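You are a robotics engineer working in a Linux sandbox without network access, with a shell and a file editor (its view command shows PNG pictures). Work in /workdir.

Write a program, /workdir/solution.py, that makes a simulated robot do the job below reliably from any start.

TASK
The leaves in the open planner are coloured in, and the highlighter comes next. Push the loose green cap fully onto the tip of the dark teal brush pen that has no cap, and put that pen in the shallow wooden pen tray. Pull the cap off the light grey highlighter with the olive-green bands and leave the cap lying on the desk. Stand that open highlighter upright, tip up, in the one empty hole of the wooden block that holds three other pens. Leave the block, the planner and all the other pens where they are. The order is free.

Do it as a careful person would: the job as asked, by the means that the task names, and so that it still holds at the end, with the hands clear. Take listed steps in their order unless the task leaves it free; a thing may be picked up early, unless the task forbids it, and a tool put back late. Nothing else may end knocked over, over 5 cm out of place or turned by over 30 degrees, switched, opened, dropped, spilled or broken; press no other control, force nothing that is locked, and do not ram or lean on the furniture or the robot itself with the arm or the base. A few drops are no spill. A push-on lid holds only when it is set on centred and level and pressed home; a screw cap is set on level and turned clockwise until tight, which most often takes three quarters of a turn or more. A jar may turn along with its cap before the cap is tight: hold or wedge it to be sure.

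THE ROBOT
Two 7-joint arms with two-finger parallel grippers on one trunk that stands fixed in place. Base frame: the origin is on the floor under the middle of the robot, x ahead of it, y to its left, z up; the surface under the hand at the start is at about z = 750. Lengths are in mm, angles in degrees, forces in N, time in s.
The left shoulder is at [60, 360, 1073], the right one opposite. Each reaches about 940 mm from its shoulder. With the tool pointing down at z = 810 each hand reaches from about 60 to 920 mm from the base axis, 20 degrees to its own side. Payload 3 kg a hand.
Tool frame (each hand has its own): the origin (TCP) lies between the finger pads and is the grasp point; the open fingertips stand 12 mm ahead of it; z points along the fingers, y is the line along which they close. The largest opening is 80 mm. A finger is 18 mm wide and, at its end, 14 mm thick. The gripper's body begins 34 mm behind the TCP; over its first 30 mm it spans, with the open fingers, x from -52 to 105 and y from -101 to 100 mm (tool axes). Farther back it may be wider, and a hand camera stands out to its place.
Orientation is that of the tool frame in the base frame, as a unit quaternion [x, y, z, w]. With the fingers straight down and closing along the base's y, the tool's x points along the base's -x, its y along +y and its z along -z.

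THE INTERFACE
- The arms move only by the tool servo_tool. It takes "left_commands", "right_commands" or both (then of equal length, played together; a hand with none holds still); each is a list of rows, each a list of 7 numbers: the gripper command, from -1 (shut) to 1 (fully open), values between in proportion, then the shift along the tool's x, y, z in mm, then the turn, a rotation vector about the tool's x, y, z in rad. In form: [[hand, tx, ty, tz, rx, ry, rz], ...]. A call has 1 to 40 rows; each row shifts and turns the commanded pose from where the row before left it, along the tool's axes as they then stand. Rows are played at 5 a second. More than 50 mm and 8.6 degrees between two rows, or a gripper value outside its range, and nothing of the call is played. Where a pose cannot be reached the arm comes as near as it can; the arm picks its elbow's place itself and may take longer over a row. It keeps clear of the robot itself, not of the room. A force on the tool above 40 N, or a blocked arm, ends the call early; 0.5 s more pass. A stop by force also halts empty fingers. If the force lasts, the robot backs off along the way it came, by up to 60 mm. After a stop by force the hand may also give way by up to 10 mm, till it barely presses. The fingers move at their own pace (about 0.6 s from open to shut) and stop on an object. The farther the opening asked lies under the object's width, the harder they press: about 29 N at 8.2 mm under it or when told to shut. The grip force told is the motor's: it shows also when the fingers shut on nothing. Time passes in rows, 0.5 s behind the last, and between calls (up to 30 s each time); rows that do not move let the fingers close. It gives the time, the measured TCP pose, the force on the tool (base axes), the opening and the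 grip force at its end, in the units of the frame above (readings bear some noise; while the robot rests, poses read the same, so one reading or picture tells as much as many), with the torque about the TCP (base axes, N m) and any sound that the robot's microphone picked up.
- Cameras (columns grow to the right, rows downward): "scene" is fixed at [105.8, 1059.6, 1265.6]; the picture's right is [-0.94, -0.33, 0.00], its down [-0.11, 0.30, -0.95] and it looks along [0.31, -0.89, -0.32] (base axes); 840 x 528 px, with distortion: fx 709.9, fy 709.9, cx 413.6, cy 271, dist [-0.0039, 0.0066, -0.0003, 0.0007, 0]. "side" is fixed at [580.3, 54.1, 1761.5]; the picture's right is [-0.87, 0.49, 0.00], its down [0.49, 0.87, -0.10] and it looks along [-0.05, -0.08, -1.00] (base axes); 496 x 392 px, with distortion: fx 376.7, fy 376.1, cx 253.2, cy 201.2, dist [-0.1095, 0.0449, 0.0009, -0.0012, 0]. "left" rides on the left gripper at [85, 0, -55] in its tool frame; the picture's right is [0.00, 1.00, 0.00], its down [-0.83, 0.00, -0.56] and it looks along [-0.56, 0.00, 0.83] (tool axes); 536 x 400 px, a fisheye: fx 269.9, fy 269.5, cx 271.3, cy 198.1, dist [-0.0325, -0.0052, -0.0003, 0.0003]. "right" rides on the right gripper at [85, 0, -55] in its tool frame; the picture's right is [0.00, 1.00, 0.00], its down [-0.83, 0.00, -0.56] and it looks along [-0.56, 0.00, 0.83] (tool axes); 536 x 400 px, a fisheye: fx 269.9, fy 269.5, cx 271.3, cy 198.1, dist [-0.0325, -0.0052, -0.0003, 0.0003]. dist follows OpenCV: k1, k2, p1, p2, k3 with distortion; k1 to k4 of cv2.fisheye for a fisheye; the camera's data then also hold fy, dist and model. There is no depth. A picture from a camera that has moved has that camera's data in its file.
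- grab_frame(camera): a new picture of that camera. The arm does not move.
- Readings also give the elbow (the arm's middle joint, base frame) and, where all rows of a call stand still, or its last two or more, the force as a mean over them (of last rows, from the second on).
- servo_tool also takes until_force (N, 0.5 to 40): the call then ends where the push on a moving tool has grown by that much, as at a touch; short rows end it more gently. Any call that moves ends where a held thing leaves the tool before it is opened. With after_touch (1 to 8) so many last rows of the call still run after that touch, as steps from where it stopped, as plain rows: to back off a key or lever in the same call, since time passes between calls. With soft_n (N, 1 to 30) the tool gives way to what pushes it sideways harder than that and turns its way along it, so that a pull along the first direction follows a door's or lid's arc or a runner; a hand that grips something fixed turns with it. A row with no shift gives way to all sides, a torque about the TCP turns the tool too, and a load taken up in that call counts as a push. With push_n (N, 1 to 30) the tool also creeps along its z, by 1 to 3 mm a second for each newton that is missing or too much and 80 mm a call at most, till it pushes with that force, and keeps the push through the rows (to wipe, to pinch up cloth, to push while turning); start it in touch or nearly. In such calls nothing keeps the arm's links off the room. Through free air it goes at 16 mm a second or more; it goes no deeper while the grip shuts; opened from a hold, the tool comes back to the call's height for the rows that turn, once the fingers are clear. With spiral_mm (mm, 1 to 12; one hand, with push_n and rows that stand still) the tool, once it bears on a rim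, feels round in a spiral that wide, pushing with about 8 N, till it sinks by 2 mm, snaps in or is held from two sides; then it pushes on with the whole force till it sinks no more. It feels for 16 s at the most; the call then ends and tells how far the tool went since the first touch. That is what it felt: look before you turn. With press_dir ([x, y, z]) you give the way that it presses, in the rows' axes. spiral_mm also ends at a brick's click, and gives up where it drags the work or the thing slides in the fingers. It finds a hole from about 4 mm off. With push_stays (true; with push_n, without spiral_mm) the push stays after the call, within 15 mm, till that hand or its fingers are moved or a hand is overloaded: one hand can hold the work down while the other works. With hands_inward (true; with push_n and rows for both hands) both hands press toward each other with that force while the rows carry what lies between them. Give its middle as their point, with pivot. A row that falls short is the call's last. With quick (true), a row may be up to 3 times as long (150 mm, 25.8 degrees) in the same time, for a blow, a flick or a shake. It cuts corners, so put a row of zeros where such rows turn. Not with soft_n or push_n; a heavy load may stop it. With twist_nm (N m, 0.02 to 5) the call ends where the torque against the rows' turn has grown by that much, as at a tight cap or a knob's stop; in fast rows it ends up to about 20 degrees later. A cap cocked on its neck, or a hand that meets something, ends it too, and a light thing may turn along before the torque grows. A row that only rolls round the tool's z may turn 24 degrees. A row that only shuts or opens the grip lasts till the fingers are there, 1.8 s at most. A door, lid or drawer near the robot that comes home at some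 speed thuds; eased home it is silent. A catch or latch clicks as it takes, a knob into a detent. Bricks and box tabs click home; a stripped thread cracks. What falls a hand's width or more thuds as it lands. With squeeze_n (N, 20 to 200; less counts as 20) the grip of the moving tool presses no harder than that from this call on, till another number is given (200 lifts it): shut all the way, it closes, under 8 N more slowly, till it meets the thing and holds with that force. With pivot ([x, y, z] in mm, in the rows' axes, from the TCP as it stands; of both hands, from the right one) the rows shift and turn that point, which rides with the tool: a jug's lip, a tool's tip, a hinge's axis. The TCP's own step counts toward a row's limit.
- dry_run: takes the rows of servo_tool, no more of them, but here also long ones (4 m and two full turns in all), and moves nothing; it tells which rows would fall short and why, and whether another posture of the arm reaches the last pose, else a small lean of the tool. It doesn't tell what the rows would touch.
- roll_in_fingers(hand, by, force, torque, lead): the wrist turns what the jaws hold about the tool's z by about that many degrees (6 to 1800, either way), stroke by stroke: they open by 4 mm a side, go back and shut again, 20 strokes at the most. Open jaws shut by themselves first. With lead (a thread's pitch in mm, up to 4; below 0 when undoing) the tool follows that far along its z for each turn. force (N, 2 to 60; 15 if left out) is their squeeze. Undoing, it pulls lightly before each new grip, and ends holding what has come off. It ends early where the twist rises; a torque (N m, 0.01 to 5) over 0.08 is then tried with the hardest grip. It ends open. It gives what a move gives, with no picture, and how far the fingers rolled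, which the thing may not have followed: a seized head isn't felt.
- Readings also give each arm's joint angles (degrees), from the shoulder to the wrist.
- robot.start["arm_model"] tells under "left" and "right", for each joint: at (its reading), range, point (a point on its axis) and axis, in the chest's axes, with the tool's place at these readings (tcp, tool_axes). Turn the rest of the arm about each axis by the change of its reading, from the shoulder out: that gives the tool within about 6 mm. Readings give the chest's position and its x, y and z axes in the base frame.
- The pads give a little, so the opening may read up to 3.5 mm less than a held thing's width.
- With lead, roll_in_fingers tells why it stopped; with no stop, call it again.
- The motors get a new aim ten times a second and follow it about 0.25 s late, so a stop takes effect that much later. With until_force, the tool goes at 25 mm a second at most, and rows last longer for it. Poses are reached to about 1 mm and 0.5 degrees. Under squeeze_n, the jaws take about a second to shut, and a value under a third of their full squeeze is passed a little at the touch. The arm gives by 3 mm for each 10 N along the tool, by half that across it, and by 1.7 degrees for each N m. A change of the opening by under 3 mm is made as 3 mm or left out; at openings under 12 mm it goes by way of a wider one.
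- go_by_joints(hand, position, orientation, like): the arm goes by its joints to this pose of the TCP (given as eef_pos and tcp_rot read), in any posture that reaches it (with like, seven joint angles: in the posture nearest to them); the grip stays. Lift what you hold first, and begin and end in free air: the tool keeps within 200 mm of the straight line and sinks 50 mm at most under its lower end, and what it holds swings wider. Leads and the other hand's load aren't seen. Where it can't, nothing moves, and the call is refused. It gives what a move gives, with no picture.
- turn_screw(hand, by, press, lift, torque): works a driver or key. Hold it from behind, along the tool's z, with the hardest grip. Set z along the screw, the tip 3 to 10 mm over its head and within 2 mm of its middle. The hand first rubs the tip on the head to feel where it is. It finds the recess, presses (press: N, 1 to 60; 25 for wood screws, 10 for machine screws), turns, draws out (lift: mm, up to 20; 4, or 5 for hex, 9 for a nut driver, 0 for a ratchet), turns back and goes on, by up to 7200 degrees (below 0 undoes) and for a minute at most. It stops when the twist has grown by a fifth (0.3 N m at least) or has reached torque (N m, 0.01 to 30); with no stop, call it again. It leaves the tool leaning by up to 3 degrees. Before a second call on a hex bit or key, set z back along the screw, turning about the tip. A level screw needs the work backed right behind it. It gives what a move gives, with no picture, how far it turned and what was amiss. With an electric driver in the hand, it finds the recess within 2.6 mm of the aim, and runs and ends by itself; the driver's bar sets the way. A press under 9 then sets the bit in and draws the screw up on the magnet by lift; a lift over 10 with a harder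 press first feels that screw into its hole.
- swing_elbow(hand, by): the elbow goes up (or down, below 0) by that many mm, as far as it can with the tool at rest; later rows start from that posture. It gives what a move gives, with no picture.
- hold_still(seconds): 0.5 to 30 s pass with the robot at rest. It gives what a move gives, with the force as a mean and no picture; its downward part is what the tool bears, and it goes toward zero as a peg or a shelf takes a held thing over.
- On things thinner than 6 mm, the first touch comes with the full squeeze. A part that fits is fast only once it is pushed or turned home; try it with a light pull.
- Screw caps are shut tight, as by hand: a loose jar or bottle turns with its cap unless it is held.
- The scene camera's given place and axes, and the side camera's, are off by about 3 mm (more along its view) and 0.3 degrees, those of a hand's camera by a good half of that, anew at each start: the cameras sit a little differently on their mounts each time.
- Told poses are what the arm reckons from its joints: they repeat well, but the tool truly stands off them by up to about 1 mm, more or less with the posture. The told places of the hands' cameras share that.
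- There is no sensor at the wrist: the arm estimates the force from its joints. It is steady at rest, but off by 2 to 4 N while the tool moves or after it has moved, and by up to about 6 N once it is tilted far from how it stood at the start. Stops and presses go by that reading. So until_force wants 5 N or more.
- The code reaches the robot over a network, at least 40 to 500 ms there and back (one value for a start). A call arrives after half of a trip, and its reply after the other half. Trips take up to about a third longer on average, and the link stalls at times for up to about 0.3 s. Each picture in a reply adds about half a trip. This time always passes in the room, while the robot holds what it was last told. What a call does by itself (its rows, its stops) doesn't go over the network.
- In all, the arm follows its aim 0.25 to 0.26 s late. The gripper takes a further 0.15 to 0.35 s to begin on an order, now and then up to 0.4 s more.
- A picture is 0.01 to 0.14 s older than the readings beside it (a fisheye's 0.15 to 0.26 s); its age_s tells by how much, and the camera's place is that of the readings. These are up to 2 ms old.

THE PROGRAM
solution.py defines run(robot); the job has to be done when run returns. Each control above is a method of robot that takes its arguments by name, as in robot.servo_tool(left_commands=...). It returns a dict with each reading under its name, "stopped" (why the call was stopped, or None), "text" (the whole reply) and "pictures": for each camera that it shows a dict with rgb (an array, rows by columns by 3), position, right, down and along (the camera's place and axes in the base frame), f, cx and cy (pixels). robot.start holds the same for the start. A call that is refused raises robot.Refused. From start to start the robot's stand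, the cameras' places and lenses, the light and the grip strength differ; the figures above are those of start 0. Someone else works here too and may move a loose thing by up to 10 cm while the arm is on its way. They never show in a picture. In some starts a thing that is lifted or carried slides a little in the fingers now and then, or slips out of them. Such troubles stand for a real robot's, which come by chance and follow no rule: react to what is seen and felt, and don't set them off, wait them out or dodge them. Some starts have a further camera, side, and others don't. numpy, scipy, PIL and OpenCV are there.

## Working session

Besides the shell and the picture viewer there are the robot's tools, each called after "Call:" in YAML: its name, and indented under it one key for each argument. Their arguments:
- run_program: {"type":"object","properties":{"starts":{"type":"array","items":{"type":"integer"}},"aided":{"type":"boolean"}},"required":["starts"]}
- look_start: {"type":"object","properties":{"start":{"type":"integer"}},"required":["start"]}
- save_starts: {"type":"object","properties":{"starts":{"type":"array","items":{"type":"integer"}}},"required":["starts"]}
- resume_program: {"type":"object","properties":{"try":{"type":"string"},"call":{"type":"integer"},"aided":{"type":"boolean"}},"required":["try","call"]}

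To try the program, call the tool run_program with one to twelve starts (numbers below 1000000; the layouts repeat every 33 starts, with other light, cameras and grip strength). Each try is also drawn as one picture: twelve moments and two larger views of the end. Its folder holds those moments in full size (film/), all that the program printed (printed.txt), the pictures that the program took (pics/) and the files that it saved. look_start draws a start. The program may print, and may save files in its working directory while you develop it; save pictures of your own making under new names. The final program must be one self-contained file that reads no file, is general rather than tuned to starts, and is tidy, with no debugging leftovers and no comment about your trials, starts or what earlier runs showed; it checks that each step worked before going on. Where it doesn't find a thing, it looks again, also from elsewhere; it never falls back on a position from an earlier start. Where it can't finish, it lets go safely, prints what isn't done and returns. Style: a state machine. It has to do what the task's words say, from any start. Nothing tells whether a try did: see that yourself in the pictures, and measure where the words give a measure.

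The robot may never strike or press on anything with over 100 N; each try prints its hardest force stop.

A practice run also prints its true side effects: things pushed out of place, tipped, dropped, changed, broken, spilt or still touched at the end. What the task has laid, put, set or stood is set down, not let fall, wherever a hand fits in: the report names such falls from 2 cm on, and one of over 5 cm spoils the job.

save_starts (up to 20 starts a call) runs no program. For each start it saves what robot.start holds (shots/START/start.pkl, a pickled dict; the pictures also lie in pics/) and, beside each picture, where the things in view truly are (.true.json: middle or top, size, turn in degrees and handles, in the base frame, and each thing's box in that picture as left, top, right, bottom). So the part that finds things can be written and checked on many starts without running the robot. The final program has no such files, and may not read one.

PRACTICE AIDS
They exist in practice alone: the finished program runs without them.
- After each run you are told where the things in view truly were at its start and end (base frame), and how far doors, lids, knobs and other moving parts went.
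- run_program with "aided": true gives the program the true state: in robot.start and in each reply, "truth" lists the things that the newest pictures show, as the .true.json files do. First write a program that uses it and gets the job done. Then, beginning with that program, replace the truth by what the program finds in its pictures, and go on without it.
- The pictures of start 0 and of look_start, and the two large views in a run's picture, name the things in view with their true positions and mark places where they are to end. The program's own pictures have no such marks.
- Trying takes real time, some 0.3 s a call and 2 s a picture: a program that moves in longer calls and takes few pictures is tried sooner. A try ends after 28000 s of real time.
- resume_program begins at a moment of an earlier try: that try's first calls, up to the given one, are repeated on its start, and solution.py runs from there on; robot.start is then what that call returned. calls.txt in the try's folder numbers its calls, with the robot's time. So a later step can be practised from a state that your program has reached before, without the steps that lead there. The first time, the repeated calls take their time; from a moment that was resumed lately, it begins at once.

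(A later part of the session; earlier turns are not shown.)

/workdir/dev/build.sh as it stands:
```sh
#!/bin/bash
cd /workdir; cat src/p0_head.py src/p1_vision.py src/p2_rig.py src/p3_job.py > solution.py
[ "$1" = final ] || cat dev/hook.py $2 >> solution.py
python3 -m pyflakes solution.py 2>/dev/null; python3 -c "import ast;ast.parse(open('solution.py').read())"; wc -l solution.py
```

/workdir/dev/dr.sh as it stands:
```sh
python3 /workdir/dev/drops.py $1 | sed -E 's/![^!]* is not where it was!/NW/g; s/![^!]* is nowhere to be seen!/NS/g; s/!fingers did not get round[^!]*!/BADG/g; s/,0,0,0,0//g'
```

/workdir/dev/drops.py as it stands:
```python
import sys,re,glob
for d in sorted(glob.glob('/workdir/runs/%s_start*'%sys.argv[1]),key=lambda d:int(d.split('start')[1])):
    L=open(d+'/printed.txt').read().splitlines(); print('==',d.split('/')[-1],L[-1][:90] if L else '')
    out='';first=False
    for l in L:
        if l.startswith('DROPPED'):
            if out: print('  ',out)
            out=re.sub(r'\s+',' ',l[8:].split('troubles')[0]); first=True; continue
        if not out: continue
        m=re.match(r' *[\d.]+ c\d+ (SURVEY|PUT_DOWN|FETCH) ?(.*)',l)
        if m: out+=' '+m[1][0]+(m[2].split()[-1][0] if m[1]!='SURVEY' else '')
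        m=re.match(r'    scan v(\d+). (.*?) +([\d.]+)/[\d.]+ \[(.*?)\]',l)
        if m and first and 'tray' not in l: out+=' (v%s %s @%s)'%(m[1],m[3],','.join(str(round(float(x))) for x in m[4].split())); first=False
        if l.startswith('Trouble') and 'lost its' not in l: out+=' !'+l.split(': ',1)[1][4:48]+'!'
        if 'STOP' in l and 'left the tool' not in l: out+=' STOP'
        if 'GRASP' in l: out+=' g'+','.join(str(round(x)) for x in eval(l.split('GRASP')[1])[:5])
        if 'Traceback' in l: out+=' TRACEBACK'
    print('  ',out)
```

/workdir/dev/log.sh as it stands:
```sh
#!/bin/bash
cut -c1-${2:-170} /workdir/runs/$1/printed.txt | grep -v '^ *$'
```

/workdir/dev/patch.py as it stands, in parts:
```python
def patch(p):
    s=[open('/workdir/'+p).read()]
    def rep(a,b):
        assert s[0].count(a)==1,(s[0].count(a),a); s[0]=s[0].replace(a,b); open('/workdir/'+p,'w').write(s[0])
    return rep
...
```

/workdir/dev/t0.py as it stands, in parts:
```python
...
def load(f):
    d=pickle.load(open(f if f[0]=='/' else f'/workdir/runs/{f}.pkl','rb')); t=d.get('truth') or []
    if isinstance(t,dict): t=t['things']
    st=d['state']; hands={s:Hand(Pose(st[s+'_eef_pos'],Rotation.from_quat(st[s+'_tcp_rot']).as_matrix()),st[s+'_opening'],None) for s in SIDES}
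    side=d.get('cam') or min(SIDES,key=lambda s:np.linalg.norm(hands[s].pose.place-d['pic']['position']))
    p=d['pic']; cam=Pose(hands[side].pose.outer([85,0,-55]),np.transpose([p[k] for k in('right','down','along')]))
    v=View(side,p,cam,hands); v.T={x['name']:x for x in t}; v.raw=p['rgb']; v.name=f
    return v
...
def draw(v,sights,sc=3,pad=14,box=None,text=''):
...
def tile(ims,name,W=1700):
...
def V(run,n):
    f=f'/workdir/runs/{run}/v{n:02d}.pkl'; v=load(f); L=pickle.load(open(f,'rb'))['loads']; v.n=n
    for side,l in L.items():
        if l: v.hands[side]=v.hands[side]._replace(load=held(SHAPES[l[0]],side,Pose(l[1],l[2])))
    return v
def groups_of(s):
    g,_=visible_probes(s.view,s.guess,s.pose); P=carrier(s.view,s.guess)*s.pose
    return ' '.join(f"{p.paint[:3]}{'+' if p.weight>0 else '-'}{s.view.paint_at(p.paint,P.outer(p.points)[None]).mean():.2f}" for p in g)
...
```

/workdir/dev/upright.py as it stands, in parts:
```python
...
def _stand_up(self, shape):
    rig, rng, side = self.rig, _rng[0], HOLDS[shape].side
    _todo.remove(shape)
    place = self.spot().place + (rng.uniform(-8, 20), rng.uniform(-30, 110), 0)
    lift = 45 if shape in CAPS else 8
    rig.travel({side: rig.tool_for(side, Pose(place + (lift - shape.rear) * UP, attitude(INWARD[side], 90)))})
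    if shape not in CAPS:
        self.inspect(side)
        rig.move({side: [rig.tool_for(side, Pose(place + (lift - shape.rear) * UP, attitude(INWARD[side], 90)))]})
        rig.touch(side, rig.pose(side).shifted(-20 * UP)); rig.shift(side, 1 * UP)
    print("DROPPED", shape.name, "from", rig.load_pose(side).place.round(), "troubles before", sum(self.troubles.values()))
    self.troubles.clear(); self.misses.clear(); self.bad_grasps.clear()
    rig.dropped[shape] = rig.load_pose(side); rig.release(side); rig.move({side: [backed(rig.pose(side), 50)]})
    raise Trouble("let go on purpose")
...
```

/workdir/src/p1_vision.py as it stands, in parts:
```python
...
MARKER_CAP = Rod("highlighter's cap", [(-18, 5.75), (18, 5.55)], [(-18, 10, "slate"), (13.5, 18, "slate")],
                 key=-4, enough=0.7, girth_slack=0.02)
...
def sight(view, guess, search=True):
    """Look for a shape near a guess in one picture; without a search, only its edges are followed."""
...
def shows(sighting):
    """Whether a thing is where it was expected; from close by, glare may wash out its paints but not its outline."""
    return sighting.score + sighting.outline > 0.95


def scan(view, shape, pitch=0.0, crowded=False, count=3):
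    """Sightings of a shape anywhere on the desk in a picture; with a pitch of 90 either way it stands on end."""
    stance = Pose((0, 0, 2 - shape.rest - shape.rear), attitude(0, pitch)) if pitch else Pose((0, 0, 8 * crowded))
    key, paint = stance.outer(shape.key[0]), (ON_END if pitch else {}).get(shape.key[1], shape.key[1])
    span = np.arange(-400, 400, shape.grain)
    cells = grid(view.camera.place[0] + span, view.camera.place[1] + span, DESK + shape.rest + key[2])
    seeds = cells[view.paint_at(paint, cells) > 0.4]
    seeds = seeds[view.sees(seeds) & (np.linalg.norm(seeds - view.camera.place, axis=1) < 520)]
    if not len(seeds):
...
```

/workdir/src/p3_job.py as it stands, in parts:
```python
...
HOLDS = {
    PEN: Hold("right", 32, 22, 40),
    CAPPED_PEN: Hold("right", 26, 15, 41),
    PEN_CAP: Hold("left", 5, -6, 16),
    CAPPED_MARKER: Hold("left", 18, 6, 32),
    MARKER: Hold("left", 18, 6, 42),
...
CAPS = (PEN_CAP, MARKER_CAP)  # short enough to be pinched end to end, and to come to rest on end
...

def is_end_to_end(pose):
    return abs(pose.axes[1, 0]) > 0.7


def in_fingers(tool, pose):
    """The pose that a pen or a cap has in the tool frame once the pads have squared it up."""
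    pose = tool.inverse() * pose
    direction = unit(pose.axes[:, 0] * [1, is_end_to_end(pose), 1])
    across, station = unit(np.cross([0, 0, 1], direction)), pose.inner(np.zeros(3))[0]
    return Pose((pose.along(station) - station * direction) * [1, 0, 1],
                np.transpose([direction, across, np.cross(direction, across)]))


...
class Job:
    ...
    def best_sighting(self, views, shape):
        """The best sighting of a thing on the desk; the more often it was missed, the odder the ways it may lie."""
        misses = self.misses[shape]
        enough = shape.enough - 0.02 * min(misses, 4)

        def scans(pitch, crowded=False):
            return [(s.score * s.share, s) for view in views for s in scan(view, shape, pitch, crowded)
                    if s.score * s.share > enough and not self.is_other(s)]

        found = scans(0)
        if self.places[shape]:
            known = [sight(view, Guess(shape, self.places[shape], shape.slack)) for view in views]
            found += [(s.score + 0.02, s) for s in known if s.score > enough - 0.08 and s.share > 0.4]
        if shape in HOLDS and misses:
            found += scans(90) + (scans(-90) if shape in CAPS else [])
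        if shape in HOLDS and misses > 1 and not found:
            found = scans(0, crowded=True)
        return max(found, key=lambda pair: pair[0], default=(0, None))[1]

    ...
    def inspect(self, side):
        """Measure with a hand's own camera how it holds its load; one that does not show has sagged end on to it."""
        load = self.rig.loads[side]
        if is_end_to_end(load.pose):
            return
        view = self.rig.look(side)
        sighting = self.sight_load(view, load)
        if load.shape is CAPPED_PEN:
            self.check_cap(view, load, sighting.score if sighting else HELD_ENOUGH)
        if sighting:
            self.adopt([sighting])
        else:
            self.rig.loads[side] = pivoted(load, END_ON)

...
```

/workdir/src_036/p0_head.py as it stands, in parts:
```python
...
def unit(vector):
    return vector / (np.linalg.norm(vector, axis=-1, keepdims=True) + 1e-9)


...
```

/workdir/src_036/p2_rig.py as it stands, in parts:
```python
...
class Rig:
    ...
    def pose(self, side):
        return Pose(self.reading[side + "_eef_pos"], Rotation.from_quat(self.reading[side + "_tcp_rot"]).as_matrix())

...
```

```bash
cd /workdir; dev/dr.sh 039; for k in 1 2 3; do dev/log.sh 039_start$k 130 | grep -E 'DROPPED|  scan.*el(-?[89][0-9])' | awk '/DROPPED/{print; n=0; next} n++<3'; done
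```

```text
== 039_start1 END 1156.4 c421 {'stand': 2} ['lay_cap', 'mate', 'press', 'stand', 'stow', 'uncap', 'withd
   green cap from [ 660. -179. 820.]  !go on purpose! Fl (v13 0.89 @661,-171,756) g5,0,0,-3,0
   brush pen from [ 644. -174. 841.]  !go on purpose! Fr NW S (v20 0.80 @434,-198,752) Fr g32,-90,90,0,0
   capped brush pen from [ 657. -186. 841.]  !go on purpose! Fr NW S (v42 0.93 @656,-188,839) Fr g26 Fl g18
   highlighter from [ 658. -150. 815.]  !go on purpose! Fl NW S (v60 0.74 @657,-146,817) Fl g24,-255,90,0,0
   highlighter's cap from [ 651. -192. 813.]  !go on purpose! Fr NW S (v78 0.66 @930,-656,770) Fr NW S Fr NW S Fr g10,90,-15,0,0 NW S Fr NW S Fr NW S Fr g10,30,-15,0,0
   open highlighter from [ 611. -229. 819.]  !go on purpose! Fl NW S (v136 0.65 @659,123,764) Fl g34,-255,90,0,0
== 039_start2 END 1174.8 c443 {'stand': 2} ['lay_cap', 'mate', 'press', 'stand', 'stow', 'uncap', 'withd
   green cap from [ 627. -265. 821.]  !go on purpose! Pr (v15 0.88 @640,-334,751) Fr g5 Pr Fr g5 Pr Fr g32 Fl g5
   brush pen from [ 659. -170. 840.]  !go on purpose! Fr NW S (v37 0.70 @430,-145,758) Fr NW S Fr g32,-90,90,0,0 !ped in row 8 (left hand): the held thing lef! Fl NW S Fl g5,0,8,0,0
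   capped brush pen from [ 634. -241. 842.]  !go on purpose! Fr (v75 0.94 @668,-251,755) g-27 Fl g18
   highlighter from [ 634. -238. 811.]  !go on purpose! Fl NW S (v89 0.72 @627,-236,813) Fl g24,-255,90,0,0
   highlighter's cap from [ 613. -248. 813.]  !go on purpose! Fr (v104 0.69 @564,-156,761) NW S Fr g0,114,0,0,0 !ped in row 15 (right hand): the held thing l! Fr g11
   open highlighter from [ 602. -143. 813.]  !go on purpose! Fl NW S (v126 0.79 @601,-132,816) Fl g34,-255,90,0,0
== 039_start3 END 1200.2 c445 {'stand': 2} ['lay_cap', 'mate', 'press', 'stand', 'stow', 'uncap', 'withd
   green cap from [ 644. -143. 818.]  !go on purpose! Fl (v13 0.89 @645,-120,756) g5
   brush pen from [ 656. -187. 841.]  !go on purpose! Fr NW S (v19 0.72 @484,-150,758) Fr g32,-90,90,0,0
   capped brush pen from [ 653. -177. 842.]  !go on purpose! Fr NW S (v42 0.93 @651,-174,838) Fr g26 BADG Fr g19 BADG Fr g37,0,0,-3,0 BADG Fr g26,0,0,3,0 BADG Fr g19 BADG Fr g37,0,0,-3,0 BADG Fr g-27 BADG Fl g18
   highlighter from [ 641. -160. 814.]  !go on purpose! Fr (v73 0.74 @496,-46,766) g26 BADG Fr NW S Fr g19 Fl NW S Fl g24,-255,90,0,0
   highlighter's cap from [ 642. -146. 813.]  !go on purpose! Fr (v105 0.92 @661,-148,758) g0
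   open highlighter from [ 689. -194. 817.]  !go on purpose! Fl NW S (v121 0.60 @782,199,764) Fl g34,-255,90,0,0
DROPPED green cap from [ 660. -179.  820.] troubles before 0
DROPPED brush pen from [ 644. -174.  841.] troubles before 1
    scan v22r brush pen         0.86/1.0 [ 642.3 -177.4  840.2] az-119 el89 o1.0 err[-1.7 -2.4  1.2]
    scan v22r brush pen         0.86/1.0 [ 642.  -177.9  840.8] az-119 el88 o1.0 err[-2.  -2.9  1.8]
    scan v26r brush pen         0.82/1.0 [ 643.5 -174.8  837.9] az20 el90 o0.9 err[-0.5  0.2 -1.1]
DROPPED capped brush pen from [ 657. -186.  841.] troubles before 2
    scan v42r capped brush pen  0.93/0.9 [ 655.8 -187.8  838.8] az18 el90 o1.0 err[-1.2  0.2 -0.2]
    scan v42r capped brush pen  0.93/0.9 [ 654.8 -188.2  840.3] az14 el90 o1.0 err[-2.2 -0.2  1.3]
    scan v44r capped brush pen  0.81/1.0 [ 658.4 -189.   836.1] az-74 el89 o0.9 err[ 1.4 -1.  -2.9]
DROPPED highlighter from [ 658. -150.  815.] troubles before 2
    scan v60l highlighter       0.74/1.0 [ 656.6 -146.4  817.2] az-104 el90 o0.8 err[-2.4  4.6  5.2]
    scan v60l highlighter       0.74/1.0 [ 658.2 -149.3  814.9] az-74 el89 o0.8 err[-0.8  1.7  2.9]
    scan v61r highlighter       0.64/1.0 [ 656.3 -151.8  812.7] az56 el90 o0.8 err[-2.7 -0.8  0.7]
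DROPPED highlighter's cap from [ 651. -192.  813.] troubles before 2
    scan v78r highlighter's cap 0.66/1.0 [ 930.3 -656.2  770. ] az-67 el88 o0.8 err[ 269.3 -460.2    2. ]
    scan v78r highlighter's cap 0.66/1.0 [ 928.  -653.3  771.9] az-82 el88 o0.8 err[ 267.  -457.3    3.9]
    scan v79l highlighter's cap 0.89/1.0 [478.8 214.2 772.5] az119 el88 o0.9 err[-182.2  410.2    4.5]
DROPPED open highlighter from [ 611. -229.  819.] troubles before 7
    scan v134l open highlighter  0.76/0.8 [ 612.  -232.3  813.9] az-44 el89 o0.8 err[-1.   0.7  1.9]
    scan v134l open highlighter  0.76/0.8 [ 613.  -234.   812.8] az-47 el89 o0.8 err[ 0.  -1.   0.8]
    scan v135r open highlighter  0.78/1.0 [ 606.5 -231.   816. ] az137 el89 o0.8 err[-6.5  2.   4. ]
DROPPED green cap from [ 627. -265.  821.] troubles before 0
DROPPED brush pen from [ 659. -170.  840.] troubles before 5
    scan v40r brush pen         0.89/1.0 [ 652.9 -176.8  840. ] az-124 el88 o1.0 err[-6.1 -6.8  1. ]
    scan v40r brush pen         0.89/1.0 [ 653.7 -175.8  838.8] az-123 el88 o1.0 err[-5.3 -5.8 -0.2]
    scan v42r brush pen         0.93/0.9 [ 658.2 -174.6  838.6] az-71 el89 o1.0 err[-0.8 -4.6 -0.4]
DROPPED capped brush pen from [ 634. -241.  842.] troubles before 6
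DROPPED highlighter from [ 634. -238.  811.] troubles before 1
    scan v89r highlighter       0.72/0.9 [ 626.8 -236.3  812.8] az140 el89 o0.8 err[-8.2  0.7  0.8]
    scan v89r highlighter       0.72/0.9 [ 626.2 -236.1  813.3] az142 el89 o0.8 err[-8.8  0.9  1.3]
    scan v91r highlighter       0.81/1.0 [ 631.3 -239.9  810.6] az71 el90 o0.9 err[-3.7 -2.9 -1.4]
DROPPED highlighter's cap from [ 613. -248.  813.] troubles before 2
    scan v105l highlighter's cap 0.75/1.0 [579.3 166.  779.8] az-48 el84 o0.9
    scan v105l highlighter's cap 0.74/1.0 [579.1 166.2 780. ] az-45 el84 o0.8
    scan v106r highlighter's cap 0.81/1.0 [ 778.7 -433.1  772.8] az71 el81 o0.8
DROPPED open highlighter from [ 602. -143.  813.] troubles before 4
    scan v126l open highlighter  0.79/1.0 [ 601.1 -131.9  815.5] az92 el89 o0.8 err[-0.9  8.1  3.5]
    scan v126l open highlighter  0.79/1.0 [ 601.5 -132.8  814.8] az86 el89 o0.8 err[-0.5  7.2  2.8]
    scan v127r open highlighter  0.71/1.0 [ 595.  -142.4  817.2] az37 el90 o0.8 err[-7.  -2.4  5.2]
DROPPED green cap from [ 644. -143.  818.] troubles before 0
DROPPED brush pen from [ 656. -187.  841.] troubles before 1
    scan v22r brush pen         0.90/1.0 [ 651.7 -188.5  839.7] az-121 el89 o1.0 err[-4.3 -1.5  0.7]
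    scan v22r brush pen         0.90/1.0 [ 651.9 -188.3  839.4] az-120 el89 o1.0 err[-4.1 -1.3  0.4]
    scan v24r brush pen         0.82/1.0 [ 654.3 -187.6  838.9] az-6 el90 o1.0 err[-1.7 -0.6 -0.1]
DROPPED capped brush pen from [ 653. -177.  842.] troubles before 2
    scan v42r capped brush pen  0.93/1.0 [ 651.1 -174.1  837.9] az21 el89 o1.0 err[-1.9  0.9 -1.1]
    scan v42r capped brush pen  0.93/1.0 [ 651.2 -174.   837.7] az21 el89 o1.0 err[-1.8  1.  -1.3]
    scan v44r capped brush pen  0.93/0.8 [ 652.4 -176.   838.7] az89 el89 o0.8 err[-0.6 -1.  -0.3]
DROPPED highlighter from [ 641. -160.  814.] troubles before 9
    scan v92r highlighter       0.75/1.0 [ 636.4 -161.2  812.1] az51 el90 o0.9 err[-3.6 -0.2  0.1]
    scan v92r highlighter       0.75/1.0 [ 636.5 -161.2  812.1] az52 el90 o0.9 err[-3.5 -0.2  0.1]
    scan v94r highlighter       0.74/1.0 [ 638.4 -161.   812.2] az66 el89 o0.9 err[-1.6 -0.   0.2]
DROPPED highlighter's cap from [ 642. -146.  813.] troubles before 4
DROPPED open highlighter from [ 689. -194.  817.] troubles before 1
    scan v118r open highlighter  0.72/1.0 [ 683.  -200.8  814.1] az58 el90 o0.8 err[-4.   0.2  2.1]
    scan v118r open highlighter  0.72/1.0 [ 683.  -200.8  814.2] az61 el90 o0.8 err[-4.   0.2  2.2]
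    scan v120r open highlighter  0.85/1.0 [ 685.1 -198.7  814.8] az66 el89 o0.8 err[-1.9  2.3  2.8]
```

```bash
cd /workdir && dev/log.sh 039_start1 125 | sed -n "/DROPPED highlighter's cap/,/DROPPED open/p" | grep -v 'RECOVER\|jaws' | awk '{k=$1 $2 substr($0,38,14); if (k!=p) print; p=k}' | head -120
```

```text
DROPPED highlighter's cap from [ 651. -192.  813.] troubles before 2
Trouble while trying to lay the highlighter's cap on the desk: let go on purpose
611.5 c226 FETCH highlighter's cap right
    see  v72r highlighter's cap 0.36/1.0 [ 647.2 -195.9  757.4] az-7 el3 o0.4 err[-13.8   0.1 -10.6]
Trouble while trying to lay the highlighter's cap on the desk: the highlighter's cap is not where it was
632.2 c230 SURVEY highlighter's cap
    scan v78r highlighter's cap 0.66/1.0 [ 930.3 -656.2  770. ] az-67 el88 o0.8 err[ 269.3 -460.2    2. ]
    scan v78r highlighter's cap 0.66/1.0 [ 928.  -653.3  771.9] az-82 el88 o0.8 err[ 267.  -457.3    3.9]
    scan v79l highlighter's cap 0.89/1.0 [478.8 214.2 772.5] az119 el88 o0.9 err[-182.2  410.2    4.5]
    scan v79l highlighter's cap 0.84/1.0 [ 661.5 -197.3  767.2] az93 el86 o0.9 err[ 0.5 -1.3 -0.8]
    scan v80r highlighter's cap 0.70/1.0 [ 661.1 -194.4  768.5] az119 el88 o0.8 err[0.1 1.6 0.5]
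    scan v75l highlighter's cap 0.61/1.0 [510.7 112.7 779.9] az70 el-80 o0.8 err[-150.3  308.7   11.9]
    scan v75l highlighter's cap 0.61/1.0 [510.7 113.4 780.9] az74 el-81 o0.8 err[-150.3  309.4   12.9]
    scan v78r highlighter's cap 0.66/1.0 [ 927.3 -652.3  772.9] az70 el-87 o0.8 err[ 266.3 -456.3    4.9]
    scan v78r highlighter's cap 0.65/1.0 [ 927.4 -652.5  772.7] az63 el-87 o0.8 err[ 266.4 -456.5    4.7]
    scan v79l highlighter's cap 0.87/1.0 [478.7 214.3 772. ] az-53 el-87 o0.9 err[-182.3  410.3    4. ]
    scan v79l highlighter's cap 0.75/1.0 [ 661.6 -197.6  767.1] az137 el-88 o0.9 err[ 0.6 -1.6 -0.9]
    scan v80r highlighter's cap 0.63/1.0 [ 661.1 -194.   768.7] az-46 el-88 o0.8 err[0.1 2.  0.7]
    scan v80r highlighter's cap 0.62/1.0 [ 660.7 -193.6  770.3] az-42 el-88 o0.8 err[-0.3  2.4  2.3]
649.6 c242 FETCH highlighter's cap right
    see  v81r highlighter's cap 0.20/1.0 [487.8 209.1 772.6] az-167 el89 o0.6
Trouble while trying to lay the highlighter's cap on the desk: the highlighter's cap is not where it was
679.2 c246 SURVEY highlighter's cap
    scan v82l highlighter's cap 0.64/1.0 [614.   38.2 761.7] az-39 el-10 o0.9
    scan v82l highlighter's cap 0.62/1.0 [618.3  38.2 760.5] az136 el16 o0.8
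    scan v82l highlighter's cap 0.81/0.8 [220.4 172.7 775.9] az-139 el88 o0.8
    scan v82l highlighter's cap 0.70/1.0 [581.6  89.  773.3] az173 el82 o0.8
    scan v83r highlighter's cap 0.75/0.9 [ 222.4 -171.7  775.3] az-42 el89 o0.9
    scan v88l highlighter's cap 0.69/1.0 [591.5 332.2 771.5] az78 el86 o0.7
    scan v89r highlighter's cap 0.63/1.0 [ 922.6 -701.9  775.9] az-21 el86 o0.8
    scan v89r highlighter's cap 0.63/1.0 [ 921.9 -701.3  776.4] az-21 el86 o0.8
    scan v82l highlighter's cap 0.75/0.8 [219.7 171.5 774.9] az85 el-89 o0.8
    scan v82l highlighter's cap 0.67/1.0 [581.   87.4 772.4] az-3 el-81 o0.7
    scan v83r highlighter's cap 0.69/0.9 [ 221.4 -170.4  773.6] az122 el-89 o0.9
    scan v84l highlighter's cap 0.61/1.0 [363.9 -98.4 773.6] az158 el-88 o0.9 err[-297.1   97.6    5.6]
694.4 c258 FETCH highlighter's cap right
    713.6 c259 MOVE ERR right [ 129.9 -133.6  940. ] [2.8 2.6 2. ] 0.4 [4.6, -98.6, 67.4, 173.7, 75.3, 111.2, 35.1]
    see  v90r highlighter's cap 0.14/1.0 [ 230.2 -163.6  774.6] az-118 el88 o0.4
Trouble while trying to lay the highlighter's cap on the desk: the highlighter's cap is not where it was
    726.7 c263 UNTWIST right [-103.7, -64.8, 94.3, 111.7, 68.3, 77.2, 13.1] [37.3, 12.7, -31.3, 113.7, 8.6, 55.1, 46.8]
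726.7 c263 SURVEY highlighter's cap
    scan v92r highlighter's cap 0.65/1.0 [ 659.9 -195.3  768.1] az160 el87 o0.9
    scan v93l highlighter's cap 0.87/1.0 [ 660.8 -196.5  767.5] az128 el89 o0.9 err[-0.2 -0.5 -0.5]
    scan v93l highlighter's cap 0.79/1.0 [ 660.5 -192.2  770.9] az-116 el-89 o0.9 err[-0.5  3.8  2.9]
    scan v93l highlighter's cap 0.78/1.0 [ 660.7 -198.   766.2] az147 el-89 o0.9 err[-0.3 -2.  -1.8]
733.7 c269 FETCH highlighter's cap right
    see  v95r highlighter's cap 0.80/1.0 [ 663.  -195.4  765.3] az116 el87 o0.9 err[ 2.   0.6 -2.7]
    scan v95r highlighter's cap 0.79/1.0 [ 662.8 -191.5  770.9] az108 el86 o0.9 err[1.8 4.5 2.9]
    scan v95r highlighter's cap 0.71/1.0 [ 662.9 -193.8  767.4] az-89 el-87 o0.9 err[ 1.9  2.2 -0.6]
    scan v95r highlighter's cap 0.71/1.0 [ 663.  -193.   768.6] az-77 el-87 o0.9 err[2.  3.  0.6]
    GRASP [10.0, 90.0, -15.0, 0.0, 0.0, 11.2, 0.0, 0.0]
    see  v96r highlighter's cap 0.84/1.0 [ 662.  -191.7  763. ] az93 el88 o1.0 err[ 1.   4.3 -5. ]
    see  v97r highlighter's cap 0.93/1.0 [ 661.9 -193.3  765.1] az89 el87 o1.0 err[ 0.9  2.7 -2.9]
    770.4 c279 touch right False at [ 661.4 -190.1  775.2] off [-0.5  0.1  1.4]
    see  v98r highlighter's cap* 0.50/1.0 [ 6.9 -0.1  6.8] az-179 el-73 o0.9 err[ 0.6  1.2 -1. ]
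    see  v98r highlighter's cap* 0.94/0.2 [9.2 0.3 2.3] az-180 el14 o0.9 err[ 0.2 -2.1  2.7]
    see  v98r highlighter's cap* 0.87/0.3 [8.4 0.2 1.7] az-180 el3 o0.9 err[ 0.3 -1.4  3.5]
    see  v98r highlighter's cap* 0.50/1.0 [ 8.3 -0.1  4.6] az180 el-24 o0.8 err[ 0.6 -0.7  0.7]
    fuse highlighter's cap [8.1 0.1 1. ] az-180 el12  err[ 0.5 -1.4  4.2]
774.8 c282 LAY_CAP
    spot 0.0 [ 634. -253.  750.] az180 el0
    see  v100r highlighter's cap* 0.87/0.3 [6.5 0.2 1.6] az-179 el11 o0.9 err[2.4 0.2 2.9]
    fuse highlighter's cap [6.8 0.1 1. ] az-180 el10  err[2.3 0.1 3.5]
    spot 36.0 [ 640. -250.  750.] az180 el0
    786.8 c288 MOVE ERR right [ 646.5 -250.1  771.8] [0.6 0.3 2.9] 0.4 [27.7, 36.5, -14.3, 121.1, 22.8, 14.7, -4.8]
    788.0 c289 touch right True at [ 647.2 -249.8  774.7] off [ 0.7  0.3 24.9]
    see  v101r highlighter's cap 0.32/1.0 [ 637.9 -249.4  766.8] az-1 el-2 o0.5 err[ 0.9 -0.4 -1.2]
Trouble while trying to lay the highlighter's cap on the desk: the highlighter's cap is not where it was
799.8 c295 SURVEY highlighter's cap
    scan v102l highlighter's cap 0.94/0.7 [583.  212.7 774.9] az167 el89 o0.9
    scan v102l highlighter's cap 0.93/0.7 [584.2 213.3 773.4] az143 el89 o0.9
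    scan v105r highlighter's cap 0.69/1.0 [ 636.5 -250.7  767.8] az-122 el87 o0.9 err[-0.5 -1.7 -0.2]
    scan v107r highlighter's cap 0.62/1.0 [ 925.  -649.5  773.2] az-63 el87 o0.8 err[ 288.  -400.5    5.2]
    scan v107r highlighter's cap 0.61/1.0 [ 927.7 -652.9  770.8] az-59 el86 o0.8 err[ 290.7 -403.9    2.8]
    scan v108l highlighter's cap 0.90/1.0 [478.7 213.4 771.9] az136 el88 o0.9 err[-158.3  462.4    3.9]
    scan v108l highlighter's cap 0.86/1.0 [479.8 210.1 775. ] az-35 el89 o0.8 err[-157.2  459.1    7. ]
    scan v102l highlighter's cap 0.93/0.7 [585.  211.3 772.8] az124 el-89 o0.9
    scan v102l highlighter's cap 0.93/0.7 [584.5 211.1 773.5] az114 el-89 o0.9
    scan v103r highlighter's cap 0.68/1.0 [ 352.8 -134.1  769.4] az-155 el-86 o0.9
    (look-alike) [ 352.8 -134.1  769.4]
    scan v105r highlighter's cap 0.63/1.0 [ 636.  -250.9  768.7] az72 el-87 o0.9 err[-1.  -1.9  0.7]
    scan v105r highlighter's cap 0.62/1.0 [ 635.5 -251.4  770. ] az65 el-87 o0.9 err[-1.5 -2.4  2. ]
    scan v107r highlighter's cap 0.62/1.0 [ 928.3 -653.5  770.3] az92 el-87 o0.8 err[ 291.3 -404.5    2.3]
    scan v107r highlighter's cap 0.62/1.0 [ 927.1 -651.9  771.3] az84 el-88 o0.8 err[ 290.1 -402.9    3.3]
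    scan v108l highlighter's cap 0.90/1.0 [480.3 212.1 774.4] az-29 el-88 o0.9 err[-156.7  461.1    6.4]
    scan v108l highlighter's cap 0.89/1.0 [480.5 212.  774.5] az-26 el-89 o0.9 err[-156.5  461.     6.5]
    scan v109r highlighter's cap 0.71/1.0 [ 638.5 -253.2  767. ] az-68 el-74 o0.8 err[ 1.5 -4.2 -1. ]
814.3 c307 FETCH highlighter's cap right
    see  v110r highlighter's cap 0.17/1.0 [492.6 225.  769.7] az-118 el-90 o0.5
Trouble while trying to lay the highlighter's cap on the desk: the highlighter's cap is not where it was
856.6 c312 SURVEY highlighter's cap
    scan v111l highlighter's cap 0.69/1.0 [624.8  36.6 757.7] az-77 el-13 o0.9
    scan v111l highlighter's cap 0.78/1.0 [584.6  92.3 775.1] az30 el78 o0.8
    scan v111l highlighter's cap 0.67/1.0 [581.3  89.5 774.3] az167 el81 o0.8
    scan v118r highlighter's cap 0.61/1.0 [ 929.4 -708.1  771.2] az11 el85 o0.8 err[ 292.4 -459.1    3.2]
    scan v111l highlighter's cap 0.75/1.0 [586.4  90.4 772.9] az-141 el-79 o0.8
    scan v111l highlighter's cap 0.68/1.0 [580.   90.5 779.1] az107 el-82 o0.8
    scan v112r highlighter's cap 0.63/1.0 [ 358.  -112.6  773.3] az-89 el-86 o0.9
    scan v112r highlighter's cap 0.61/1.0 [ 357.8 -111.   771.5] az-92 el-86 o0.9
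    scan v113l highlighter's cap 0.62/1.0 [365.3 -97.9 773.9] az-176 el-89 o0.9 err[-271.7  151.1    5.9]
872.4 c324 FETCH highlighter's cap right
    scan v119r highlighter's cap 0.63/1.0 [563.2 350.  764.7] az-164 el7 o0.8
    see  v119r highlighter's cap 0.15/1.0 [596.   91.7 775.8] az19 el78 o0.4
    scaC v119r highlighter's cap 0.69/1.0 [ 522.1 -151.2  767.5] az-1 el-1 o1.0
    scaC v119r highlighter's cap 0.65/1.0 [ 526.9 -151.2  767.6] az178 el3 o1.0
    (look-alike) [ 522.1 -151.2  767.5]
Trouble while trying to lay the highlighter's cap on the desk: the highlighter's cap is not where it was
898.6 c327 SURVEY highlighter's cap
    scan v121r highlighter's cap 0.63/1.0 [ 635.5 -249.4  768.8] az176 el85 o0.9
    scan v123r highlighter's cap 0.65/1.0 [ 636.9 -248.5  769.1] az73 el88 o0.8
905.6 c333 FETCH highlighter's cap right
    see  v124r highlighter's cap 0.71/1.0 [ 639.1 -251.   766. ] az4 el86 o0.9 err[ 2.1 -2.  -2. ]
    scan v124r highlighter's cap 0.70/1.0 [ 640.4 -250.6  768. ] az6 el86 o0.9 err[ 3.4 -1.6  0. ]
    scan v124r highlighter's cap 0.70/1.0 [ 642.4 -250.   771.1] az3 el85 o0.9 err[ 5.4 -1.   3.1]
    scan v124r highlighter's cap 0.65/1.0 [ 639.5 -250.8  766.4] az-179 el-86 o0.9 err[ 2.5 -1.8 -1.6]
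    scan v124r highlighter's cap 0.65/1.0 [ 640.  -250.7  767.1] az-180 el-86 o0.9 err[ 3.  -1.7 -0.9]
    GRASP [10.0, 30.0, -15.0, 0.0, 0.0, 11.2, 0.0, 0.0]
    see  v125r highlighter's cap 0.86/1.0 [ 637.7 -251.9  767.1] az-24 el88 o1.0 err[ 0.7 -2.9 -0.9]
    see  v126r highlighter's cap 0.89/1.0 [ 636.9 -251.5  766.5] az-28 el88 o1.0 err[-0.1 -2.5 -1.5]
    941.0 c343 touch right False at [ 634.8 -250.3  775.9] off [-0.1  0.   0.7]
```

```bash
cd /workdir && cat > /tmp/a.py <<'EOF'
exec(open('/workdir/dev/t0.py').read())
ims=[]
for run,n,c,ns in (('039_start1',79,(478.8,214.2,772.5),range(73,81)),('039_start1',82,(220.4,172.7,775.9),range(82,90)),('039_start1',83,(222.4,-171.7,775.3),range(82,90)),('039_start1',82,(581.6,89,773.3),range(82,90)),('039_start1',102,(583,212.7,774.9),range(102,110)),('039_start1',111,(584.6,92.3,775.1),range(111,119)),('039_start1',79,(661.5,-197.3,767.2),range(73,81)),('039_start1',93,(660.8,-196.5,767.5),range(91,95)),('039_start1',105,(636.5,-250.7,767.8),range(102,110)),('039_start2',106,(778.7,-433.1,772.8),range(105,113))):
    v=V(run,n); s=min(scan(v,MARKER_CAP,90),key=lambda s:np.linalg.norm(s.pose.place-c))
    A=[sight(V(run,k),s.guess._replace(pose=s.pose)) for k in ns]
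    print(n,s.pose.place.round(),'%.2f'%s.score,groups_of(s),'|',['%.2f+%.2f'%(a.score,a.outline) for a in A if a.share>0.7])
    ims.append(draw(v,[s],sc=3,pad=35,text='%d %.2f'%(n,s.score)))
tile(ims,'a',1500)
EOF
python3 /tmp/a.py
```

```text
79 [479. 213. 772.] 0.89 dul+0.98 dul-0.10 dul+1.00 dul-0.00 dul-0.08 edg+0.88 | ['0.20+0.59', '-0.13+0.55', '0.16+0.47', '0.89+0.88']
82 [221. 172. 775.] 0.81 dul+0.85 dul-0.12 dul+0.98 dul-0.00 dul-0.05 edg+0.82 | ['0.81+0.83']
83 [ 223. -170.  775.] 0.75 dul+0.91 dul-0.29 dul+0.99 dul-0.00 dul-0.22 edg+0.85 | ['0.75+0.85']
82 [582.  88. 773.] 0.69 dul+0.98 dul-0.28 dul+0.98 dul-0.50 dul-0.02 dul-0.21 edg+0.85 | ['0.70+0.85', '0.07+0.21', '0.19+0.57', '0.11+0.33']
102 [583. 212. 774.] 0.94 dul+0.98 dul-0.07 dul+1.00 dul-0.00 edg+0.89 | ['0.94+0.91', '0.29+0.71', '0.08+0.23', '0.06+0.19', '0.31+0.58']
111 [585.  91. 774.] 0.77 dul+0.99 dul-0.34 dul+1.00 dul-0.40 dul-0.01 dul-0.00 edg+0.83 | ['0.80+0.84', '0.04+0.13', '0.19+0.58', '0.09+0.27']
79 [ 662. -198.  767.] 0.84 dul+0.80 dul-0.00 dul+0.91 dul-0.00 dul-0.00 dul-0.05 edg+0.91 | ['0.74+0.95', '0.67+0.91', '0.57+0.91', '0.63+0.95', '0.82+0.91', '0.70+0.81']
93 [ 661. -197.  767.] 0.87 dul+0.81 dul-0.00 dul+0.97 dul-0.00 dul-0.00 dul-0.02 edg+0.93 | ['0.69+0.93', '0.65+0.91', '0.87+0.93', '0.49+0.83']
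105 [ 638. -250.  768.] 0.70 dul+0.46 dul-0.00 dul+0.89 dul-0.00 dul-0.00 dul-0.00 edg+0.92 | ['0.48+0.92', '0.70+0.92', '0.70+0.92', '0.55+0.89', '0.65+0.94', '0.62+0.78']
106 [ 780. -434.  773.] 0.84 dul+0.88 dul-0.00 dul+0.85 dul-0.00 dul-0.00 dul-0.00 edg+0.77 | ['0.79+0.75', '0.76+0.86', '0.32+0.83', '0.45+0.59']
```

View /workdir/view/a.png

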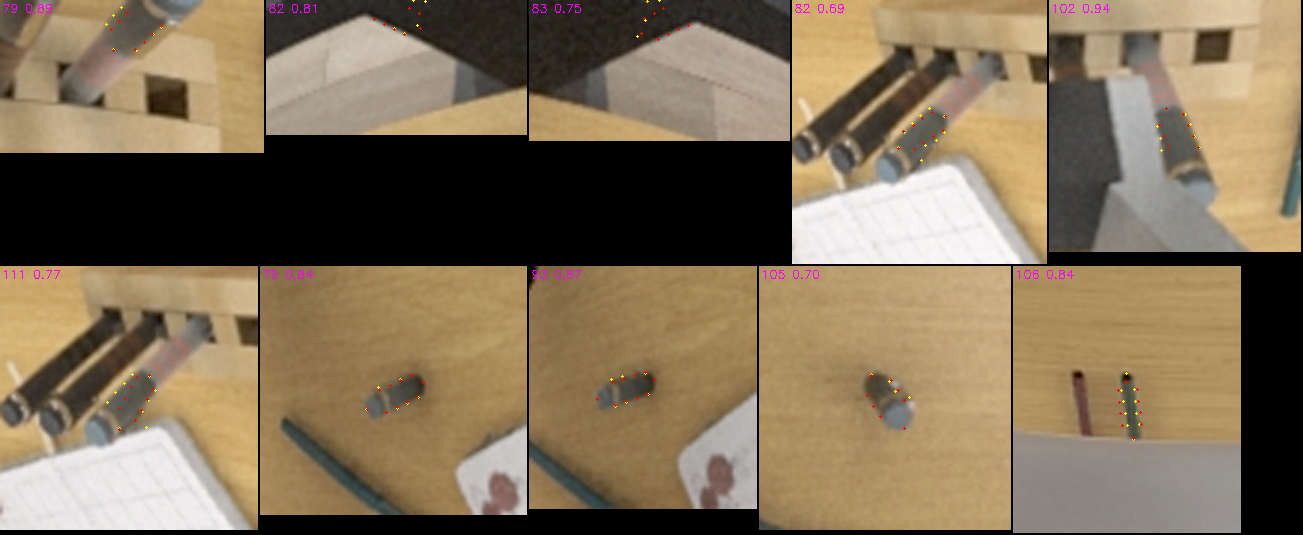

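```bash
cd /workdir && cat > /tmp/p.py <<'EOF'
exec(open('dev/patch.py').read()); rep=patch('src/p1_vision.py')
rep('''def scan(view, shape, pitch=0.0''','''def is_confirmed(sighting, views):
    """Whether a thing shows in most of the pictures that cover its place, and in two at least."""
    again = (sight(view, sighting.guess._replace(pose=sighting.pose)) for view in views)
    verdicts = [shows(s) for s in again if s.share > 0.7]
    return sum(verdicts) >= max(2, 0.6 * len(verdicts))


def scan(view, shape, pitch=0.0''')
rep=patch('src/p3_job.py')
rep('''        if shape in HOLDS and misses:
            found += scans(90) + (scans(-90) if shape in CAPS else [])
''','''        if shape in HOLDS and misses and len(views) > 1:  # in one picture, any dark post looks like a cap on end
            upright = scans(90) + (scans(-90) if shape in CAPS else [])
            found += [(merit, s) for merit, s in upright if is_confirmed(s, views)]
''')
rep('''        if is_end_to_end(load.pose):
            return
''','''        if abs(load.pose.axes[0, 0]) < 0.7:  # a cap that was taken end to end or from the top hides in the fingers
            return
''')
rep('''def is_end_to_end(pose):
    return abs(pose.axes[1, 0]) > 0.7


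''','')
rep('''    direction = unit(pose.axes[:, 0] * [1, is_end_to_end(pose), 1])
''','''    end_to_end = abs(pose.axes[1, 0]) > 0.7
    direction = unit(pose.axes[:, 0] * [1, end_to_end, 1])
''')
EOF
python3 /tmp/p.py; awk 'length>120' src/*.py; dev/log.sh 039_start2 125 | sed -n "/DROPPED green cap/,/DROPPED brush/p" | grep -v 'RECOVER\|jaws\|see  v' | head -70
```

```text
DROPPED green cap from [ 627. -265.  821.] troubles before 0
Trouble while trying to set the green cap on the brush pen: let go on purpose
105.2 c38 PUT_DOWN right
    spot 0.0 [ 619. -238.  750.] az180 el0
    fuse brush pen [-31.5   0.2  11.9] az0 el-6  err[-1.4 -1.  -2.4]
    spot 178.2 [ 640. -334.  750.] az180 el0
    118.4 c45 touch right True at [ 607.7 -334.8  763.1] off [ 0.3 -0.5  7.7]
    scan v15r brush pen         0.88/1.0 [ 640.1 -334.2  750.6] az-180 el1 o1.0 err[-0.9 -1.2 -4.4]
    scan v15r brush pen         0.73/1.0 [ 645.3 -334.1  757.5] az0 el3 o0.9 err[ 4.3 -1.1  2.5]
125.9 c50 FETCH green cap right
    scan v16r green cap         0.95/1.0 [ 642.7 -254.7  752.8] az32 el-2 o0.9 err[-2.3  0.3 -3.2]
    GRASP [5.0, 0.0, 0.0, 0.0, 0.0, 12.8, 0.0, 0.0]
    151.8 c59 touch right True at [ 653.6 -251.3  762.2] off [-0.  -0.2 10. ]
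    fuse green cap [-6.1  0.3  6.8] az-0 el-1  err[ 3.8  0.8 -1.9]
156.0 c62 PUT_DOWN right
    spot 0.0 [ 589. -199.  750.] az180 el0
       heard: thud, thud
       156.0 c63 STOP stopped in row 11 (right hand): the held thing left the tool; the commanded pose is now the measured on
Trouble while trying to set the green cap on the brush pen: the right hand has lost its load
168.8 c65 FETCH green cap right
    scan v20r green cap         0.90/1.0 [ 752.9 -270.8  752.1] az120 el1 o0.9 err[ 1.9 -2.8 -3.9]
    GRASP [5.0, 0.0, 0.0, 0.0, 0.0, 12.8, 0.0, 0.0]
    197.9 c74 touch right True at [ 747.8 -260.6  762.6] off [ 0.8  0.3 10.3]
    fuse green cap [-4.9  0.1  7.2] az-0 el-2  err[-2.5  2.8 -0.4]
201.9 c77 PUT_DOWN right
    spot 0.0 [ 589. -199.  750.] az180 el0
    fuse green cap [-4.9  0.2  7.6] az-0 el-2  err[-4.7 -1.4  0.1]
    spot 47.6 [ 592. -196.  750.] az100 el0
    220.8 c85 touch right True at [ 593.1 -201.3  764. ] off [-0.1  0.   7.9]
    scan v26r green cap         0.92/1.0 [ 590.8 -191.7  750.4] az-80 el3 o1.0 err[-0.2 -3.7 -5.6]
229.7 c91 FETCH brush pen right
    scan v27r brush pen         0.88/1.0 [ 640.  -334.3  751.4] az-180 el1 o1.0 err[-1.  -1.3 -3.6]
    scan v27r brush pen         0.73/1.0 [ 646.3 -334.2  756.3] az0 el3 o0.9 err[ 5.3 -1.2  1.3]
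    GRASP [32.0, 0.0, 0.0, 0.0, 0.0, 10.1, 0.0, 0.0]
    252.4 c100 touch right True at [ 608.1 -333.9  762.4] off [-0.4  0.7 11.2]
    fuse brush pen [-32.5   0.2   9.4] az-0 el-1  err[-1.2 -0.8 -2.1]
256.2 c103 FETCH green cap left
    scan v31l green cap         0.96/1.0 [ 589.5 -186.5  753.4] az-80 el3 o1.0 err[-1.5  1.5 -2.6]
    GRASP [5.0, 0.0, 0.0, 0.0, 0.0, 12.8, 0.0, 0.0]
    289.6 c114 touch left True at [ 591.4 -191.3  762. ] off [0.1 0.6 9.8]
    fuse green cap [-5.4  0.   6.8] az-0 el-2  err[-0.3  2.2 -0.8]
    spot 0.0 [ 640. -250.  750.] az180 el0
    fuse brush pen [-33.    0.3  10.2] az0 el-1  err[-0.1  1.2 -0.9]
    317.1 c123 touch right True at [ 658.8 -180.5  872.5] off [ 0.3 -0.3 12.1]
DROPPED brush pen from [ 659. -170.  840.] troubles before 5
```

```bash
cd /workdir && sed -e 's/_todo = \[.*\]; PAT/_todo = [PEN_CAP] * 3 + [MARKER_CAP] * 3; PAT/' -e 's/lift = 45 if shape in CAPS else 8/lift = 33 if shape is PEN_CAP else 43/' dev/upright.py > dev/upright2.py && dev/build.sh dev dev/upright2.py
```

```text
1668 solution.py
```

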